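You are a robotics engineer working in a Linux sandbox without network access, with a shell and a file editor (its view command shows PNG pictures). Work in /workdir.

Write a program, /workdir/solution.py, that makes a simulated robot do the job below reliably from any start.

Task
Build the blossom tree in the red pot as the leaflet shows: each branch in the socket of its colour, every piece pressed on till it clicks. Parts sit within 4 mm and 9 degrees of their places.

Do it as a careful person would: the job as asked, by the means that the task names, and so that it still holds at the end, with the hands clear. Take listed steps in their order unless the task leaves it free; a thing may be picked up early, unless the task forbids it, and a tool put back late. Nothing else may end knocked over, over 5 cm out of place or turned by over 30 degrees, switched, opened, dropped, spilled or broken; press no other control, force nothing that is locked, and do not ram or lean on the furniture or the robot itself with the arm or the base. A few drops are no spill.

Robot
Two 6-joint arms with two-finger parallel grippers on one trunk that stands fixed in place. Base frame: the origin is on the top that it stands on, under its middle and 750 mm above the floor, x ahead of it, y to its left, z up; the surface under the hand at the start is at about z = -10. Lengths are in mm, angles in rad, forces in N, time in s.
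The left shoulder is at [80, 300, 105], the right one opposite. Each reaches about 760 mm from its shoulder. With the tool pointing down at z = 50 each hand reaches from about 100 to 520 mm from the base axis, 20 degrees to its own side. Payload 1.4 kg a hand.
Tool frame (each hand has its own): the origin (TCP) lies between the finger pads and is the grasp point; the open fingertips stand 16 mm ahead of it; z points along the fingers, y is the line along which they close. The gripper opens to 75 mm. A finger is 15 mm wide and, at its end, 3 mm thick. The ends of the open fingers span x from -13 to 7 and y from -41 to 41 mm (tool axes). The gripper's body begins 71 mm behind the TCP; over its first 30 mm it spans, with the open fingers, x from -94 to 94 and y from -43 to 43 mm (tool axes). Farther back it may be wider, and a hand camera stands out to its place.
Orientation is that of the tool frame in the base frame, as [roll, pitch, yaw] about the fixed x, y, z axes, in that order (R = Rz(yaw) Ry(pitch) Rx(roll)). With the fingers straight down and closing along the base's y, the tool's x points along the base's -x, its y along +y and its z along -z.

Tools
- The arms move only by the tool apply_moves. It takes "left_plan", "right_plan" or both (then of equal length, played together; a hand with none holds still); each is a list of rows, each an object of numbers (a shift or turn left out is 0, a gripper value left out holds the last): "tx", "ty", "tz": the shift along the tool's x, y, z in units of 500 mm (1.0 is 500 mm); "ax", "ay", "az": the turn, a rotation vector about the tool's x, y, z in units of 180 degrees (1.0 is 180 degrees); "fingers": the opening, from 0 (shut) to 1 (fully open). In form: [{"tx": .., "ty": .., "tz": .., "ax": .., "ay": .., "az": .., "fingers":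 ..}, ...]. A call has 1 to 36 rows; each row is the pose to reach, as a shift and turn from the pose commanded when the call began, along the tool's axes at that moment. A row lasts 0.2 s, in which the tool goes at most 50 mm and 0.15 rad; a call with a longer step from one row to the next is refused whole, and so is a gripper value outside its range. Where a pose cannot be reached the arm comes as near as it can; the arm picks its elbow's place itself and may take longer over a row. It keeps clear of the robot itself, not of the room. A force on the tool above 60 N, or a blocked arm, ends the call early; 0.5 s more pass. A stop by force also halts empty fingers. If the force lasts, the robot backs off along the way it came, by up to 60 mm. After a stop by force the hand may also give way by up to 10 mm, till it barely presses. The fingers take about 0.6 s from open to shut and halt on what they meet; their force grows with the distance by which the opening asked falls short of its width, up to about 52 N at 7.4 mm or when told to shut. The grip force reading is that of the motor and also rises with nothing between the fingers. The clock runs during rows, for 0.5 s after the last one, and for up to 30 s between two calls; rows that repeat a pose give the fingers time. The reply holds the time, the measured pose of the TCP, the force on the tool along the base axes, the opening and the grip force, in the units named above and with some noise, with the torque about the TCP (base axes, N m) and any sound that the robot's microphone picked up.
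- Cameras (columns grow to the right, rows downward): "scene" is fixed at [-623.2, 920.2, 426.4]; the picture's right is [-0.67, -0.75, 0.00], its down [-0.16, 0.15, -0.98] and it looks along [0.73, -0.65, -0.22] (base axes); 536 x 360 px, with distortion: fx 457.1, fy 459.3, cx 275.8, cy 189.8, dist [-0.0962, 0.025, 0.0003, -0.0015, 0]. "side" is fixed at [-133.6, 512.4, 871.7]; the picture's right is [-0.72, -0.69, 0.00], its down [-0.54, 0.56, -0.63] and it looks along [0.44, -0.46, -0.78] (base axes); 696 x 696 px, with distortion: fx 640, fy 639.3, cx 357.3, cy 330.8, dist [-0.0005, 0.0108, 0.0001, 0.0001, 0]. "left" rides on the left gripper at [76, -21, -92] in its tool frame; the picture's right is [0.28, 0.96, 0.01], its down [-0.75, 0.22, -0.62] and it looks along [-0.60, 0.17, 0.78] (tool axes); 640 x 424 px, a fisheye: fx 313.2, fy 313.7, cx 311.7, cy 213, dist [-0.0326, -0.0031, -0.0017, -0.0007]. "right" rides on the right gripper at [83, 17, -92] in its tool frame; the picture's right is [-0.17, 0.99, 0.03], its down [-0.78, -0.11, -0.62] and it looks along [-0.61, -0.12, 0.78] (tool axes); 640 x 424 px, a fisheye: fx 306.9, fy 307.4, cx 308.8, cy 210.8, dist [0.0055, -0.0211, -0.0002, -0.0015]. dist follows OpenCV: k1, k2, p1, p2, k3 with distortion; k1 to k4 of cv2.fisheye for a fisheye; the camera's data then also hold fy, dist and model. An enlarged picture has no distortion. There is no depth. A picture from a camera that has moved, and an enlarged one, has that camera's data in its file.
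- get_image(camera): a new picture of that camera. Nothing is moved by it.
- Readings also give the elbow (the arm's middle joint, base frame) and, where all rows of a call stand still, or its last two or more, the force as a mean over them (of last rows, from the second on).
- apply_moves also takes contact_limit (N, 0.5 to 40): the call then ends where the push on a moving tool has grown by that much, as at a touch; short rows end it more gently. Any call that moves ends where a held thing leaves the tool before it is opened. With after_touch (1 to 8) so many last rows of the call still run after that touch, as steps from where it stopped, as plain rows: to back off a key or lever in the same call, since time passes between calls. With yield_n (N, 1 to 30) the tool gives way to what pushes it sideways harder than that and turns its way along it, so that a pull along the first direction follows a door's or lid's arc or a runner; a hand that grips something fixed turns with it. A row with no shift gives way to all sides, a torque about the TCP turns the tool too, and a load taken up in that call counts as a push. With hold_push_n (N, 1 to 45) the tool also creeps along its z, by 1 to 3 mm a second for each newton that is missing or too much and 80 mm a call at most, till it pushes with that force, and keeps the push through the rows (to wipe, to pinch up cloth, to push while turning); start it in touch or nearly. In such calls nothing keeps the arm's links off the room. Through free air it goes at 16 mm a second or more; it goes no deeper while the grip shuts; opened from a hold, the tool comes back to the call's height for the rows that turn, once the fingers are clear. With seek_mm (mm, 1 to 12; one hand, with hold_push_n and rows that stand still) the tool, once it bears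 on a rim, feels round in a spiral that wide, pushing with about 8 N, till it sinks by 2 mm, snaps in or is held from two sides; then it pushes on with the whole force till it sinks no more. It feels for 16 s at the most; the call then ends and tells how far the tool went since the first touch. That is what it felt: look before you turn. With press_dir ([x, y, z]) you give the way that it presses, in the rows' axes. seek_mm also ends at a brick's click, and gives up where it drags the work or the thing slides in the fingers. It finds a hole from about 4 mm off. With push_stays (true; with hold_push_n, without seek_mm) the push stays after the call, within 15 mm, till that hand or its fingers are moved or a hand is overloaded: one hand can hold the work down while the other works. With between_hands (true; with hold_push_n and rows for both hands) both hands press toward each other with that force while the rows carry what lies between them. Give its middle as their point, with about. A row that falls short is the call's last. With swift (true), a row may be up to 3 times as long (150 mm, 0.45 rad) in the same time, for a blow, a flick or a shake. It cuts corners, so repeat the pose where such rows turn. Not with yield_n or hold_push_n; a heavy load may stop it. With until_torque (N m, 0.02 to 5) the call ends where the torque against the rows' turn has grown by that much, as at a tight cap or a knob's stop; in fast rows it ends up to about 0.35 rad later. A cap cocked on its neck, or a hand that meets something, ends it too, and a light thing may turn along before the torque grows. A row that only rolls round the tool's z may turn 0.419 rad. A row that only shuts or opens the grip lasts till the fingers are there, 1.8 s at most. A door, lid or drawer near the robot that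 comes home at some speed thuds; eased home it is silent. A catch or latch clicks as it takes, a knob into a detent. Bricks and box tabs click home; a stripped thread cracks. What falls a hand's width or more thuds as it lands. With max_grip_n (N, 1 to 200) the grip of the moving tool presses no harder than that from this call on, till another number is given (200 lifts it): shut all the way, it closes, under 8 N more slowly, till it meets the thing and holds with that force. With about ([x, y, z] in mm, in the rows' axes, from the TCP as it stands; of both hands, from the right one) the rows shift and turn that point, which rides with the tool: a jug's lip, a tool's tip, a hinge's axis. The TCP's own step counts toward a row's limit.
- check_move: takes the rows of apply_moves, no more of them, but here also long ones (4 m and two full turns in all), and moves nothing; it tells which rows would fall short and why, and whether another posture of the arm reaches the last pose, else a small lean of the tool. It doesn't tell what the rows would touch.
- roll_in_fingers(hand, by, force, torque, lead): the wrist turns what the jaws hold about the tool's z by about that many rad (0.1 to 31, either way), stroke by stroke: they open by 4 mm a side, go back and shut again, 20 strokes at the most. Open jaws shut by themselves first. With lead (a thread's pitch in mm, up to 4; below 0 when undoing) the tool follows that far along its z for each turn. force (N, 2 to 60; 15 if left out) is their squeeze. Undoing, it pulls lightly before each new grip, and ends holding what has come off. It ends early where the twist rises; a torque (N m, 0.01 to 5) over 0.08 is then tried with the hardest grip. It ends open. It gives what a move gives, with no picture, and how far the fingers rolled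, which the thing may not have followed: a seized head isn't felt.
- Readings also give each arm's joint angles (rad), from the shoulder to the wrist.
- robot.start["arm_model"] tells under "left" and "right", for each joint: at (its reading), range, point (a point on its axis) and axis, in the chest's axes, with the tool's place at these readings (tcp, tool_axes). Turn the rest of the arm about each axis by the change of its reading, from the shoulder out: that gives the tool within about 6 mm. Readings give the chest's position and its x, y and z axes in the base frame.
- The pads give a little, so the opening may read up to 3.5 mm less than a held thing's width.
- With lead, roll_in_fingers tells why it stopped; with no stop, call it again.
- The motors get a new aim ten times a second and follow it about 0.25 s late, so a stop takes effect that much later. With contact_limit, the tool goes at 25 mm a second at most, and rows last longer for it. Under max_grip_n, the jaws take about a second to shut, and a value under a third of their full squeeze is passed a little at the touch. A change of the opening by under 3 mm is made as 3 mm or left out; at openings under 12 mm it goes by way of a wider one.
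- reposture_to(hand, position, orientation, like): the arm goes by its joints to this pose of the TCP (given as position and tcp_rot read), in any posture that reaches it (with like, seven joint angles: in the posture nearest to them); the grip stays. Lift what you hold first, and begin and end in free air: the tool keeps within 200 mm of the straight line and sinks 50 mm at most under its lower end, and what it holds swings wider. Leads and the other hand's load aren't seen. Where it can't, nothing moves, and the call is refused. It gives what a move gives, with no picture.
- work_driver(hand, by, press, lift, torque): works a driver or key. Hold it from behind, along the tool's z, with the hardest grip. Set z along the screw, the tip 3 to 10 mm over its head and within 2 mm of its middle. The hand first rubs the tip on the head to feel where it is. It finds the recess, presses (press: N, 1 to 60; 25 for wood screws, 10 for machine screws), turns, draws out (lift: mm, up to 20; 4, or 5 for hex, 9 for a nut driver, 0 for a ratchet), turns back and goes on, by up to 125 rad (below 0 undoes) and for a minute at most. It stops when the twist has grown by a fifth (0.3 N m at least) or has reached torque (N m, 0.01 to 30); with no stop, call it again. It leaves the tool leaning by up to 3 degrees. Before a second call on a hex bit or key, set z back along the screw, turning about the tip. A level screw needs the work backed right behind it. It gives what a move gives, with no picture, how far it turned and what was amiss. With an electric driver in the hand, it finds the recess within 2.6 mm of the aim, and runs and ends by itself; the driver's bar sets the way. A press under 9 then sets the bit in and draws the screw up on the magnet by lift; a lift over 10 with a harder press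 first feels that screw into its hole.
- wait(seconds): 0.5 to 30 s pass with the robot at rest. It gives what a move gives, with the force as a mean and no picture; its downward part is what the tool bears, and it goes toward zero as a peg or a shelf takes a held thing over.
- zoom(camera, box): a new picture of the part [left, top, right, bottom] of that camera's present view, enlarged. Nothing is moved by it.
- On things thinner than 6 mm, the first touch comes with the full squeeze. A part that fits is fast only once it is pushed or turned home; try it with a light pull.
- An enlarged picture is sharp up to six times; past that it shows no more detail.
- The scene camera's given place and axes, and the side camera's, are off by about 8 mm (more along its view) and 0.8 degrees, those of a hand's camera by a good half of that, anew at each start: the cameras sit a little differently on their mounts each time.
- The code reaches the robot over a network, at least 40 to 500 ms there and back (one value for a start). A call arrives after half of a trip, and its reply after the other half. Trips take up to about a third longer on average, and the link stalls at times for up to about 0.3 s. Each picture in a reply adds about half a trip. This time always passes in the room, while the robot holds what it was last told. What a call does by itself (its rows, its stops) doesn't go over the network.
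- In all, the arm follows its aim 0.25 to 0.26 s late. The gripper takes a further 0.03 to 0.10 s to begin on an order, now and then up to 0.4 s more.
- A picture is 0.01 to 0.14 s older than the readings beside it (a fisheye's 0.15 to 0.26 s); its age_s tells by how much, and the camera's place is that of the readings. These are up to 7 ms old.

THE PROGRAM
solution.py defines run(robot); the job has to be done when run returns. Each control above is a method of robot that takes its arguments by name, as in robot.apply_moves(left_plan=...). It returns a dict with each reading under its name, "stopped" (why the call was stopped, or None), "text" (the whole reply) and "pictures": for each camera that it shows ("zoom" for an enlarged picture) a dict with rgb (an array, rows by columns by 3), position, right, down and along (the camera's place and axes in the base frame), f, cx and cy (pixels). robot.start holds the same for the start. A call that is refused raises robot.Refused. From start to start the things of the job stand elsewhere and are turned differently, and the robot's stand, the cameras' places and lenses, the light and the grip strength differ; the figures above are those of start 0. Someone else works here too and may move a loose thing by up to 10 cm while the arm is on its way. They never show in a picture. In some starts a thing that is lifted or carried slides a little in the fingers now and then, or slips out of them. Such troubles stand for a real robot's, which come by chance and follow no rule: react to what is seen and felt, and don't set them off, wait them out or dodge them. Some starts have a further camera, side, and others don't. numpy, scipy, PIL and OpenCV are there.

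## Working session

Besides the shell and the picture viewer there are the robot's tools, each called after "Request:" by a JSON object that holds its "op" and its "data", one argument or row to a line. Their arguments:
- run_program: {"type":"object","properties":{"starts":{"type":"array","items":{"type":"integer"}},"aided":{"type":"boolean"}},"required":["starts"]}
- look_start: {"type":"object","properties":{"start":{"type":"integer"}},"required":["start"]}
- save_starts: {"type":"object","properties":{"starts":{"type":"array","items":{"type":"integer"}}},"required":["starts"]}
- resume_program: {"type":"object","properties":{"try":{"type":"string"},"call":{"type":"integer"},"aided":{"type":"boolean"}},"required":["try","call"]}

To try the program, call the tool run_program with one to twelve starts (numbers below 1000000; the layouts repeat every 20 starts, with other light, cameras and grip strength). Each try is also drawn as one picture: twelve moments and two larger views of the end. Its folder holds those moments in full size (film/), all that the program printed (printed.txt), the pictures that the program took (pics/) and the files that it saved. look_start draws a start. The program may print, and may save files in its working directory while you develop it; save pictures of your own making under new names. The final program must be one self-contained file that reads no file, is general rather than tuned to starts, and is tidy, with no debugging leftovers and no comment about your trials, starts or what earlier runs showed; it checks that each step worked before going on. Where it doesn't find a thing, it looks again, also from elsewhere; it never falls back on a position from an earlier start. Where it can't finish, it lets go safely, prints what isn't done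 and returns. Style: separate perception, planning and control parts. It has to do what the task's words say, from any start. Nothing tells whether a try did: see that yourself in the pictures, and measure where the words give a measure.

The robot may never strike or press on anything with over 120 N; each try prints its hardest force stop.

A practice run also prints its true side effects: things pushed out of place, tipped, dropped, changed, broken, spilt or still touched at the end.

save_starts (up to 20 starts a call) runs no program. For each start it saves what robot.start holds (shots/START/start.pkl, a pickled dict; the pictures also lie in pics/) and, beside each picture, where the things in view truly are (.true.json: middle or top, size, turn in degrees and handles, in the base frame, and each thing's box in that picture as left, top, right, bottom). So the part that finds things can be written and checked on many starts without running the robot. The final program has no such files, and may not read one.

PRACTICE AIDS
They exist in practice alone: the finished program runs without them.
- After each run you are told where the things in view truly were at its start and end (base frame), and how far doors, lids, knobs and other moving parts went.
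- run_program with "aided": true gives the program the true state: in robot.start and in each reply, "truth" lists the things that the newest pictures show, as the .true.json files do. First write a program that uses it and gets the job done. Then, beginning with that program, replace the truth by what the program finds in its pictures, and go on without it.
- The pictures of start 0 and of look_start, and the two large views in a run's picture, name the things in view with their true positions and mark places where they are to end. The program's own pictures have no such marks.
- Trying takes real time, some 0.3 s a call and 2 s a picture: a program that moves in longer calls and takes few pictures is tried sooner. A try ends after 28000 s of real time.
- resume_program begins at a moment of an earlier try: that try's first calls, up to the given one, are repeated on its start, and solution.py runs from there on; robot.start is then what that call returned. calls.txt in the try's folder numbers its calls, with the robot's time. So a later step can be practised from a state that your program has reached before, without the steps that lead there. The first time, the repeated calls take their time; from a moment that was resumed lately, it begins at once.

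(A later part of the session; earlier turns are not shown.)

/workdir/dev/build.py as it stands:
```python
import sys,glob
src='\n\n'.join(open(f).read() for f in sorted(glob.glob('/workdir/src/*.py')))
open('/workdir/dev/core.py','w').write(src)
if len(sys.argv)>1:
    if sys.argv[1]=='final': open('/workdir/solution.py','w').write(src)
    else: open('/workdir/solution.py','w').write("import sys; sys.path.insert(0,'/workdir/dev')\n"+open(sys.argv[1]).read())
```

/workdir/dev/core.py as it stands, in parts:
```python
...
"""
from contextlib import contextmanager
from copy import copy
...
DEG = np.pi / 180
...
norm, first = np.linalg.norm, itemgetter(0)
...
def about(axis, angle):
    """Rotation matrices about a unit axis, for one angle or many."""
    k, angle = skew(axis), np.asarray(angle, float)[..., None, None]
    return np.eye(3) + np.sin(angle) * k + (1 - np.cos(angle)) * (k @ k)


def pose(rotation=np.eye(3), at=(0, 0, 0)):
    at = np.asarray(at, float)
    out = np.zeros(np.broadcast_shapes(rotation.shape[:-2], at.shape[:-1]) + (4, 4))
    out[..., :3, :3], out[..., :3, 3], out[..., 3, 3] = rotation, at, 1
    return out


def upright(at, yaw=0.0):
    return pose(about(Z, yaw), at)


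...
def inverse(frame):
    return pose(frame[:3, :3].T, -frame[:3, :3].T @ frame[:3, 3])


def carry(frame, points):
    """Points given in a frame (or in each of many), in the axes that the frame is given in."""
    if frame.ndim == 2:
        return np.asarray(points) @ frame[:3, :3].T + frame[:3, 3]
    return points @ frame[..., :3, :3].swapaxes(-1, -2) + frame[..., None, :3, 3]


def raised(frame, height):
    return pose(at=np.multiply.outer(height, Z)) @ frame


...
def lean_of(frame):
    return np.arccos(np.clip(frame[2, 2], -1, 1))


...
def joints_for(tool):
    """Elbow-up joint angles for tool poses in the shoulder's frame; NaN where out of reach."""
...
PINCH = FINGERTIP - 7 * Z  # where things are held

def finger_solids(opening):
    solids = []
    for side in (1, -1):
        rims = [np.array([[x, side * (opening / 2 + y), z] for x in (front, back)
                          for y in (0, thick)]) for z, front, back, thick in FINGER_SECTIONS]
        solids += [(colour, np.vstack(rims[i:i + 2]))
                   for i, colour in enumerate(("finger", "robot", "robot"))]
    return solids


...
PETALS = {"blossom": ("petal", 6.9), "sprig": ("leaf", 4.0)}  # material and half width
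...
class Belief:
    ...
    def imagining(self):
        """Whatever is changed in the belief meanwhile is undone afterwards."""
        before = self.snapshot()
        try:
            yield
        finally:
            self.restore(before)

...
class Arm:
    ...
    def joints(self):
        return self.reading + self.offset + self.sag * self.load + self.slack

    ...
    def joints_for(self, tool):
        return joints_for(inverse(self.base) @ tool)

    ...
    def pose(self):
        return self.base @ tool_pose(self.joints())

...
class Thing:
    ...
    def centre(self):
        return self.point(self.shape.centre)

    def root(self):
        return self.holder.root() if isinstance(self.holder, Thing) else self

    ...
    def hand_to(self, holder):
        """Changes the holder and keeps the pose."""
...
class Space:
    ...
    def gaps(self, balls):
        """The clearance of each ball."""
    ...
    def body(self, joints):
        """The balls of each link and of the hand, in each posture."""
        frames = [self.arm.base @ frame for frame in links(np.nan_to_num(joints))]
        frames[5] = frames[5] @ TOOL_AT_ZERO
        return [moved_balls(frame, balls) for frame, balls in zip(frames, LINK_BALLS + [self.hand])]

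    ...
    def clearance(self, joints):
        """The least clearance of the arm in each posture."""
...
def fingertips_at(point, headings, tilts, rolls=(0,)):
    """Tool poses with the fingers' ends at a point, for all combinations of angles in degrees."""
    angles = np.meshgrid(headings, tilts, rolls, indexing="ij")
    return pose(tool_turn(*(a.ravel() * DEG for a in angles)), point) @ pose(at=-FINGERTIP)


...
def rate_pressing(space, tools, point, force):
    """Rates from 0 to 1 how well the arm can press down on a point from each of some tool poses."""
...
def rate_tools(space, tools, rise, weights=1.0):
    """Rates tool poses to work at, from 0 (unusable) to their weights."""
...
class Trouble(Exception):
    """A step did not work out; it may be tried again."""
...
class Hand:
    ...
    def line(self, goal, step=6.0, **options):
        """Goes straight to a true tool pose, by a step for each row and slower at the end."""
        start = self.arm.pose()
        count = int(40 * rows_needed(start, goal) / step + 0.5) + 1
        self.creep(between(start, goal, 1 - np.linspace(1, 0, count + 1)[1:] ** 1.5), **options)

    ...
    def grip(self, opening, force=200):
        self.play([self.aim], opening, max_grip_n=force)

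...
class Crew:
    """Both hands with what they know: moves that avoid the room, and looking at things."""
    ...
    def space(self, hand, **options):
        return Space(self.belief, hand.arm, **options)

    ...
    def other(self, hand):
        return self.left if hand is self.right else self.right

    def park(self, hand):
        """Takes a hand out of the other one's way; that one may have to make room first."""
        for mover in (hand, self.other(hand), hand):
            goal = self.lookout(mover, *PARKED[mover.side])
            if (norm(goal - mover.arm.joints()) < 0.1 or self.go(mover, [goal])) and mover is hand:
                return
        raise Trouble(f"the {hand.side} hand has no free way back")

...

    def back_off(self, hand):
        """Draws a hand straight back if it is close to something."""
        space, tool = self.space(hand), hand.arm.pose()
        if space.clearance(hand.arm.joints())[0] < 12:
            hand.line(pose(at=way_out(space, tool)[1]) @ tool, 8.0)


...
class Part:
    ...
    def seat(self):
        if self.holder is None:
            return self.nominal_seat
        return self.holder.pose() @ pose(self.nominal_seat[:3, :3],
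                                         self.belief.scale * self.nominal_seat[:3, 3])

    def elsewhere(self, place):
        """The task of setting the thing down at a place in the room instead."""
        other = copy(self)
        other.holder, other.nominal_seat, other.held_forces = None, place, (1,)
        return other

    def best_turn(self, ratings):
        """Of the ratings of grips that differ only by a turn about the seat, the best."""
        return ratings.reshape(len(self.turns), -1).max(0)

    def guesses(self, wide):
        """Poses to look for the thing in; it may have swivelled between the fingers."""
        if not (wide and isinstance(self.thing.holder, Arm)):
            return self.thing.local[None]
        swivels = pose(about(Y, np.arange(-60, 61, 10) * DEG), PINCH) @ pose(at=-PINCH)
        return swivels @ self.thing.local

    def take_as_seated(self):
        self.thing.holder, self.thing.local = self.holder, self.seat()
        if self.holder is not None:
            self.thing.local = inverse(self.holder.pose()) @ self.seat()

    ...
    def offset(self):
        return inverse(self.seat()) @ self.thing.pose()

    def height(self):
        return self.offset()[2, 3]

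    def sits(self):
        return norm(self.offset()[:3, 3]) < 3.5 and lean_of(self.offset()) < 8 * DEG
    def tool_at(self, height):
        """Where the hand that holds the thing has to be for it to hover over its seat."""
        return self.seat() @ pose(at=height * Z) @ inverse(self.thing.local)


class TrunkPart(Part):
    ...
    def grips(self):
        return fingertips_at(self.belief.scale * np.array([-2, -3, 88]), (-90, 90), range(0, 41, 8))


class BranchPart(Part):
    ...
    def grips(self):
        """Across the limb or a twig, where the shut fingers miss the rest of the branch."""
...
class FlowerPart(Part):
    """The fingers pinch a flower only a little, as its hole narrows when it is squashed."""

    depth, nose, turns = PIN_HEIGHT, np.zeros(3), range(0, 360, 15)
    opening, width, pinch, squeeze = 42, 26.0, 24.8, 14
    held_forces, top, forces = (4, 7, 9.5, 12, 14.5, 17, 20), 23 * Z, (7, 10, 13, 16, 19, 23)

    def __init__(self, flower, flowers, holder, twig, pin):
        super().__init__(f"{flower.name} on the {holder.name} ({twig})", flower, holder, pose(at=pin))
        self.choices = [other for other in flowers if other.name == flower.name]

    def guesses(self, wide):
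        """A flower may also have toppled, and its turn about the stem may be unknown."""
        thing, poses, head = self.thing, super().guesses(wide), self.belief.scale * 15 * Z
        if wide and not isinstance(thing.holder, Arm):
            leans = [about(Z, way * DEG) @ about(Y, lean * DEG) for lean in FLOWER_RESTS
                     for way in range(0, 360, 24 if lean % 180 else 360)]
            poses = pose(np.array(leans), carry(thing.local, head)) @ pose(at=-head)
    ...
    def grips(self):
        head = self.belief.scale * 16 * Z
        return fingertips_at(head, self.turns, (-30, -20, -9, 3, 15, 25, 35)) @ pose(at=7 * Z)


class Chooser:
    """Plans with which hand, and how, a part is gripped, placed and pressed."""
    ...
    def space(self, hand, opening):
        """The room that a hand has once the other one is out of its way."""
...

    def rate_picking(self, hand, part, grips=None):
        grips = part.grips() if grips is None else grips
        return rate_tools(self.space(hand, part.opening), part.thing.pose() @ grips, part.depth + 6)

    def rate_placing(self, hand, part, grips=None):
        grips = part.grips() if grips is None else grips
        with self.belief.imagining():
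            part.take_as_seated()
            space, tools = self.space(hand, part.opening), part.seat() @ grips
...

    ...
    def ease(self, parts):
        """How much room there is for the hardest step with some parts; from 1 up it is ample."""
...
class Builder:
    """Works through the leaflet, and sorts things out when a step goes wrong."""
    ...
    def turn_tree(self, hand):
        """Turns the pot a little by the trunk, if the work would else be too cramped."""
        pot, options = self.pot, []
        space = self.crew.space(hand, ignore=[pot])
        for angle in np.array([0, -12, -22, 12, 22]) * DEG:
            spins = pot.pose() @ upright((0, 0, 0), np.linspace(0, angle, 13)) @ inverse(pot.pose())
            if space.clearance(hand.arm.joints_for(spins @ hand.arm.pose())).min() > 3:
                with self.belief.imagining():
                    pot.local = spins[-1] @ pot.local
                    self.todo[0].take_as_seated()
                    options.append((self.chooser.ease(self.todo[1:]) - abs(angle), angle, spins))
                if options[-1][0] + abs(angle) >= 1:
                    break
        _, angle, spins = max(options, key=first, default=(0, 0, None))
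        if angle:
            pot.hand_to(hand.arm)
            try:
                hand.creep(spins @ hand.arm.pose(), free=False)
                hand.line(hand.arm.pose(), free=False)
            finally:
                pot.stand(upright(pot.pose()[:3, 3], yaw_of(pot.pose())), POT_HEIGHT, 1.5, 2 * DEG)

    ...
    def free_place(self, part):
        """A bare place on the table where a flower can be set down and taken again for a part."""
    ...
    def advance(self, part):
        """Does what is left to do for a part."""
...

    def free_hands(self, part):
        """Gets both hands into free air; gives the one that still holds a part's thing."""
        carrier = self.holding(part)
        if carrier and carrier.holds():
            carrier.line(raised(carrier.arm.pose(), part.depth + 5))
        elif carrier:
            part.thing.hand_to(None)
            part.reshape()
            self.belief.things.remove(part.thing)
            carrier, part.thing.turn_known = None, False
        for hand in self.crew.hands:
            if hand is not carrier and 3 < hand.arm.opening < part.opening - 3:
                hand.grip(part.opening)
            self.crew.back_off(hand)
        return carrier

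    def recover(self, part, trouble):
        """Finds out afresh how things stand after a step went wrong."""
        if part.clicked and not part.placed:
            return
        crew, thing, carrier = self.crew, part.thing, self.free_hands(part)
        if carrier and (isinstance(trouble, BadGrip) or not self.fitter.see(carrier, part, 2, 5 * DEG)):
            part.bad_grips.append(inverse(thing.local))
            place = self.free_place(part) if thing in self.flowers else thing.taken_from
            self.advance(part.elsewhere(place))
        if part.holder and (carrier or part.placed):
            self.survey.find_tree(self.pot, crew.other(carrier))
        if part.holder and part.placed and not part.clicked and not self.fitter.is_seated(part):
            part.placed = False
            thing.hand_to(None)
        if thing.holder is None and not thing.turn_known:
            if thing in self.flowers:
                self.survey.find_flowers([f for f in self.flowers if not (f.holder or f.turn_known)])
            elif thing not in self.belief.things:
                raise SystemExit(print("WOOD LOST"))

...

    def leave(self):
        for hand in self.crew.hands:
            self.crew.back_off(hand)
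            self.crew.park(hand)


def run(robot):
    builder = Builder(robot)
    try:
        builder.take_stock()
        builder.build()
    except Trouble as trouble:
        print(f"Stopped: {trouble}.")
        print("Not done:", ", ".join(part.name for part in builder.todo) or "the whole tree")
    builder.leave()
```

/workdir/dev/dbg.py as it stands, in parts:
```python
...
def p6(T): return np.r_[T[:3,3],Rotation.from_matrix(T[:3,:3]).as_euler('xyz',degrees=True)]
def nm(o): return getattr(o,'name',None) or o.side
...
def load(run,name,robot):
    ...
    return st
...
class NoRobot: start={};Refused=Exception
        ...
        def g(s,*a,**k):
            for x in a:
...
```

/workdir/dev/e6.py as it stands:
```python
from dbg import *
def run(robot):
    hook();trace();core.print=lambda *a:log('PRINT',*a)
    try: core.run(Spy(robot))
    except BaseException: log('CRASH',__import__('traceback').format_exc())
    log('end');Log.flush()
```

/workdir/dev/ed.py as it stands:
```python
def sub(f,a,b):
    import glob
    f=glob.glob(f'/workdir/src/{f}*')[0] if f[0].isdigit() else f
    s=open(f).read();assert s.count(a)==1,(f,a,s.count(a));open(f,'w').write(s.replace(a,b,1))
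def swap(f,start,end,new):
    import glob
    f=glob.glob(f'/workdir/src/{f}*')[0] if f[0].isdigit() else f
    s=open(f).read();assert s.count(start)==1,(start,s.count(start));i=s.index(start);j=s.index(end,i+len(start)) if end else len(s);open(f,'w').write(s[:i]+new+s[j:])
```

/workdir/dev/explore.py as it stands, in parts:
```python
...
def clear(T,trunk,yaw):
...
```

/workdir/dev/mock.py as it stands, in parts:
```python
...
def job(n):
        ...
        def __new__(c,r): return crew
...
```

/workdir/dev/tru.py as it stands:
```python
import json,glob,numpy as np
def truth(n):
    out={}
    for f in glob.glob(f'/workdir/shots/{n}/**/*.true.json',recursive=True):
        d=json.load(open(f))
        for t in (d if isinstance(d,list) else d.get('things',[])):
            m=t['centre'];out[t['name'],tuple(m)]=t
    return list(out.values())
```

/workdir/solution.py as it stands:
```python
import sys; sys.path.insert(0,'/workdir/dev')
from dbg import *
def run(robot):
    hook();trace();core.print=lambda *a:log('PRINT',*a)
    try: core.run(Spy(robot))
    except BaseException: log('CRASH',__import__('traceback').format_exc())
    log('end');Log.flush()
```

```bash
cd /workdir/dev; python3 build.py; ls -la /tmp/mock*.pkl; cat > q.py <<'E'
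from dbg import *
import sys
for n in (27,20,35):
    B,part=pickle.load(open(f'/tmp/mock{n}.pkl','rb'))
    print(n,part.name,'pot',p6(part.holder.root().pose()).round(), 'seat',part.seat()[:3,3].round())
    for f in part.choices:
        if f.holder is None and f in B.things:
            ax=f.pose()[:3,2];d=sorted(norm(o.centre()-f.centre()) for o in B.things if o.name in PETALS and o is not f)[:2]
            print('  ',f.centre().round(),'lean',round(lean_of(f.pose())/DEG),'way',round(np.arctan2(ax[1],ax[0])/DEG),np.round(d))
E
python3 q.py
```

```text
-rw-r--r-- 1 agent agent 922462 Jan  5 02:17 /tmp/mock20.pkl
-rw-r--r-- 1 agent agent 825621 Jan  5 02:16 /tmp/mock27.pkl
-rw-r--r-- 1 agent agent 921980 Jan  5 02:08 /tmp/mock32.pkl
-rw-r--r-- 1 agent agent 921980 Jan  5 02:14 /tmp/mock35.pkl
27 blossom on the trunk (left) pot [283.  36.  43.  -0.   0. -12.] seat [282.  63. 180.]
   [ 281. -270.   16.] lean 56 way -23 [252. 260.]
20 sprig on the green branch (right) pot [269. 133.  37.  -0.   0.  11.] seat [335. 172. 143.]
   [ 340. -308.   12.] lean 56 way -7 [86. 88.]
35 blossom on the blue branch (tip) pot [235. 175.  40.  -0.   0.   9.] seat [169. 280. 124.]
   [ 349. -205.   18.] lean 0 way 0 [50. 56.]
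   [240.   1.   8.] lean 0 way 0 [140. 155.]
   [ 420. -145.   18.] lean 0 way 0 [46. 52.]
   [ 411. -100.   18.] lean 0 way 0 [46. 67.]
   [ 432. -258.   18.] lean 0 way 0 [49. 58.]
   [ 368. -152.   18.] lean 0 way 0 [52. 56.]
   [ 436. -307.   18.] lean 0 way 0 [49. 86.]
```

```bash
cd /workdir/dev; cat > q.py <<'E'
from dbg import *
import sys
B,part=pickle.load(open(f'/tmp/mock35.pkl','rb'))
class H:
    def __init__(s,a): s.arm=a;s.side=a.side
crew=Crew.__new__(Crew);crew.belief=B;crew.hands=[H(a) for a in B.arms];ch=Chooser(crew)
pot=part.holder.root();p0=pot.local
part.thing=[f for f in part.choices if f.holder is None and abs(f.centre()[1])<5][0]
for h in crew.hands: print('pick',h.side,part.best_turn(ch.rate_picking(h,part)))
for a in (0,-12,-22,12,22):
    pot.local=p0@upright((0,0,0),a*DEG)
    print(a,part.seat()[:3,3].round(),[part.best_turn(ch.rate_placing(h,part)) for h in crew.hands])
E
python3 q.py
```

```text
pick left [0.21 0.73 0.72 0.75 0.7  0.38 0.32]
pick right [0.72 0.48 0.65 0.73 0.44 0.44 0.78]
0 [169. 280. 124.] [array([0., 0., 0., 0., 0., 0., 0.]), array([0., 0., 0., 0., 0., 0., 0.])]
-12 [192. 291. 124.] [array([0.  , 0.  , 0.  , 0.  , 0.48, 0.56, 0.  ]), array([0., 0., 0., 0., 0., 0., 0.])]
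-22 [213. 297. 124.] [array([0.  , 0.  , 0.  , 0.  , 0.6 , 0.66, 0.65]), array([0., 0., 0., 0., 0., 0., 0.])]
12 [148. 264. 124.] [array([0., 0., 0., 0., 0., 0., 0.]), array([0., 0., 0., 0., 0., 0., 0.])]
22 [134. 247. 124.] [array([0., 0., 0., 0., 0., 0., 0.]), array([0., 0., 0., 0., 0., 0., 0.])]
```

```bash
cd /workdir/dev; cat > q.py <<'E'
from mock import *
import sys
def tt(self,hand):
    pot=self.pot;space=self.crew.space(hand,ignore=[pot]);print(hand.side,hand.arm.joints())
    for angle in np.array([0,-12,-22,12])*DEG:
        spins=pot.pose()@upright((0,0,0),np.linspace(0,angle,13))@inverse(pot.pose())
        j=hand.arm.joints_for(spins@hand.arm.pose())
        print(angle/DEG,space.clearance(j)[::3],j[-1])
        with self.belief.imagining():
            pot.local=spins[-1]@pot.local;self.todo[0].take_as_seated();o=[]
            for p in self.todo[1:]: o.append(self.chooser.ease([p]));p.take_as_seated()
            print(np.array(o))
    sys.exit()
Builder.turn_tree=tt
job(35)
E
python3 q.py
```

```text
left [-0.61 -0.23  0.36  1.26 -0.21  0.8 ]
0.0 [6.92 6.92 6.92 6.92 6.92] [-0.61 -0.23  0.36  1.26 -0.21  0.8 ]
[0.66 2.54 1.61 3.57 2.16 2.14 2.14 2.02 1.74 0.   2.12 2.11 2.1  2.08 2.02 2.07 2.01 1.86]
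-12.0 [6.92 5.96 4.4  3.08 2.02] [-0.6  -0.21  0.35  1.31 -0.25  1.02]
[1.61 2.54 1.5  3.57 2.16 2.14 2.15 2.08 1.83 1.67 2.12 2.11 2.1  2.08 2.02 2.07 2.01 1.95]
-22.0 [6.92 4.64 2.34 0.94 0.5 ] [-0.6  -0.2   0.34  1.35 -0.27  1.2 ]
[2.13 2.53 1.32 3.57 2.14 2.14 2.15 2.1  1.96 1.98 2.12 2.11 2.11 2.08 2.01 2.06 2.03 1.95]
12.0 [6.92 7.06 5.54 4.24 3.17] [-0.61 -0.24  0.37  1.22 -0.17  0.59]
[0.   2.54 1.49 3.56 2.15 2.12 2.13 1.89 1.78 0.   2.12 2.11 2.1  2.08 2.   2.06 2.04 1.92]
```

```bash
cd /workdir/dev; cat > q.py <<'E'
from mock import *
import sys
def tt(self,hand):
    pot=self.pot;space=self.crew.space(hand,ignore=[pot]);print([(t.name,t.holder and nm(t.holder)) for t in self.belief.things][:7],self.todo[0].thing in self.belief.things,self.todo[0].thing.holder)
    spins=pot.pose()@upright((0,0,0),np.linspace(0,-.3,2))@inverse(pot.pose())
    j=hand.arm.joints_for(spins@hand.arm.pose())
    for k in (0,1):
        m=np.concatenate(space.body(j[k:k+1])[1:],1)[0];g=space.gaps(m);i=g.argmin();print(i,len(m),m[i],g[i],p6(hand.arm.pose()))
    import traceback;traceback.print_stack()
    sys.exit()
Builder.turn_tree=tt
job(35)
E
python3 q.py
```

```text
[('pot', None), ('trunk', 'left'), ('red branch', None), ('blue branch', None), ('white branch', None), ('green branch', None), ('sprig', None)] True <core.Arm object at 0x7f25529d12b0>
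112 234 [252.   126.32 247.13  20.  ] 6.921022652446695 [ 233.3   175.02  142.86 -179.77   16.16   98.83]
113 234 [257.82 120.58 247.13  20.  ] 0.8261675303176546 [ 233.3   175.02  142.86 -179.77   16.16   98.83]  File "/workdir/dev/q.py", line 12, in <module>
    job(35)
  File "/workdir/dev/mock.py", line 55, in job
    try: b.take_stock();b.build();b.leave()
  File "/workdir/dev/core.py", line 2253, in build
    self.mount(self.todo[0])
  File "/workdir/dev/mock.py", line 51, in mount
    try: b.advance(p)
  File "/workdir/dev/core.py", line 2198, in advance
    self.turn_tree(hand)
  File "/workdir/dev/q.py", line 9, in tt
    import traceback;traceback.print_stack()
```

```bash
cd /workdir/dev; cat > q.py <<'E'
from ed import *
sub('00','from contextlib import contextmanager','from contextlib import contextmanager, suppress')
sub('10','''def finger_solids(opening):''','''def swivels(angles):
    """Turns about the line between the fingers' pads, in the tool's frame."""
    return pose(about(Y, angles), PINCH) @ pose(at=-PINCH)


def finger_solids(opening):''')
sub('70','''        swivels = pose(about(Y, np.arange(-60, 61, 10) * DEG), PINCH) @ pose(at=-PINCH)
        return swivels @ self.thing.local
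''','''        return swivels(np.arange(-60, 61, 10) * DEG) @ self.thing.local

    def as_placed(self, grips):
        """For some grips the tool's poses against the seat, and what each is worth."""
        return grips, 1.0
''')
sub('70','''    def height(self):
        return self.offset()[2, 3]

''','')
sub('70','''        return self.seat() @ pose(at=height * Z) @ inverse(self.thing.local)
''','''        return self.seat() @ pose(at=height * Z) @ self.as_placed(inverse(self.thing.local))[0]

    def height(self):
        """How far the held thing is above its seat."""
        return carry(self.thing.holder.pose() @ inverse(self.tool_at(0)) - np.eye(4),
                     self.seat()[:3, 3])[2]
''')
sub('70','''    held_forces, top, forces = (4, 7, 9.5, 12, 14.5, 17, 20), 23 * Z, (7, 10, 13, 16, 19, 23)
''','''    held_forces, top, forces = (4, 7, 9.5, 12, 14.5, 17, 20), 23 * Z, (7, 10, 13, 16, 19, 23)

    TILTS = np.array([-30, -20, -9, 3, 15, 25, 35])  # of the fingers against the stem
    STEEP_TILTS = np.array([44, 56, 68, 85, 150])  # for toppled flowers
''')
sub('70','''        head = self.belief.scale * 16 * Z
        return fingertips_at(head, self.turns, (-30, -20, -9, 3, 15, 25, 35)) @ pose(at=7 * Z)
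''','''        head, steep = self.belief.scale * 16 * Z, self.STEEP_TILTS
        return fingertips_at(head, self.turns, np.r_[self.TILTS, steep, -steep]) @ pose(at=7 * Z)

    def as_placed(self, grips):
        """A flower that is held too much askew can only be set down, as upright as may be."""
        tilts = np.arctan2(-grips[..., 2, 0], -grips[..., 2, 2])
        excess = tilts - np.clip(tilts, self.TILTS[0] * DEG, self.TILTS[-1] * DEG)
        if self.holder:
            return grips, abs(excess) < 8 * DEG
        return grips @ swivels(excess), 1 / (1 + (excess / 0.15) ** 2)
''')
sub('70','''        grips = part.grips() if grips is None else grips
        with self.belief.imagining():
            part.take_as_seated()
            space, tools = self.space(hand, part.opening), part.seat() @ grips
            weights = rate_pressing(space, tools, part.seat()[:3, 3], max(part.held_forces, default=0))
            return rate_tools(space, tools, part.depth + 6, weights)
''','''        grips, worth = part.as_placed(part.grips() if grips is None else grips)
        with self.belief.imagining():
            part.take_as_seated()
            space, tools = self.space(hand, part.opening), part.seat() @ grips
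            load = part.seat()[:3, 3], max(part.held_forces, default=0)
            return rate_tools(space, tools, part.depth + 6, worth * rate_pressing(space, tools, *load))
''')
sub('80','ignore=[pot])','ignore=[pot, *self.belief.arms])')
sub('80','''        if angle:
''','''        if angle:
            self.crew.park(self.crew.other(hand))
''')
sub('80','''            place = self.free_place(part) if thing in self.flowers else thing.taken_from
            self.advance(part.elsewhere(place))
''','''            self.put_back(part)
''')
sub('80','''    def free_hands(self, part):''','''    def put_back(self, part):
        thing = part.thing
        self.advance(part.elsewhere(self.free_place(part) if thing in self.flowers else thing.taken_from))

    def free_hands(self, part):''')
sub('80','''raise SystemExit(print("WOOD LOST"))''','''raise Trouble(f"the {thing.name} was dropped")''')
swap('80','    def leave(self):','def run(robot)','''    def leave(self):
        """Puts down what is still held and takes both hands clear."""
        for part in self.todo[:1]:
            with suppress(Trouble):
                if self.free_hands(part):
                    self.put_back(part)
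        for step in (self.crew.let_go, self.crew.back_off, self.crew.park):
            for hand in self.crew.hands:
                with suppress(Trouble):
                    step(hand)


''')
sub('60','''    def back_off(self, hand):''','''    def let_go(self, hand):
        """Lowers what a hand holds till it all but touches something, and opens the fingers."""
        for thing in [thing for thing in self.belief.things if thing.holder is hand.arm]:
            tools = raised(hand.arm.pose(), -np.arange(0, 400, 2))
            hand.line(tools[np.argmax(self.space(hand).clearance(hand.arm.joints_for(tools)) < 1)])
            hand.grip(hand.arm.opening + 15)
            thing.hand_to(None)

    def back_off(self, hand):''')
E
python3 q.py; python3 build.py; TOP=1 python3 mock.py 27 20 35 21 22 23
```

```text
27 turn0 rllllrrrr!rr!rrr>[ 400. -120.]rrlr*>[ 400. -120.]r 112s robot 968s
20 turn0 lllllrrrr!r!!lrrr*>[360. -40.]l>[200. -80.]l>[200. -80.]lrr! 136s robot 1031s
35 turn-12 lllllrrr>[240.   0.]lllrrr*>[240.   0.]lllr!!!l 126s robot 1014s
21 turn0 lll!llrrrrr!r!rrrrr>[ 240. -120.]lr*>[ 240. -120.]r! 91s robot 996s
22 turn-12 lll!llrrrlr!!!lrrrll*lrr! 112s robot 944s
23 turn0 lllllrrr>[280. -40.]lr!lrrr*>[ 200. -200.]lllrr! 91s robot 1006s
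```

```bash
cd /workdir/dev; python3 build.py e6.py; df -h /workdir | tail -1; du -sh ../runs
```

```text
/dev/vda        252G  5.1G   77G   7% /
3.5G	../runs
```

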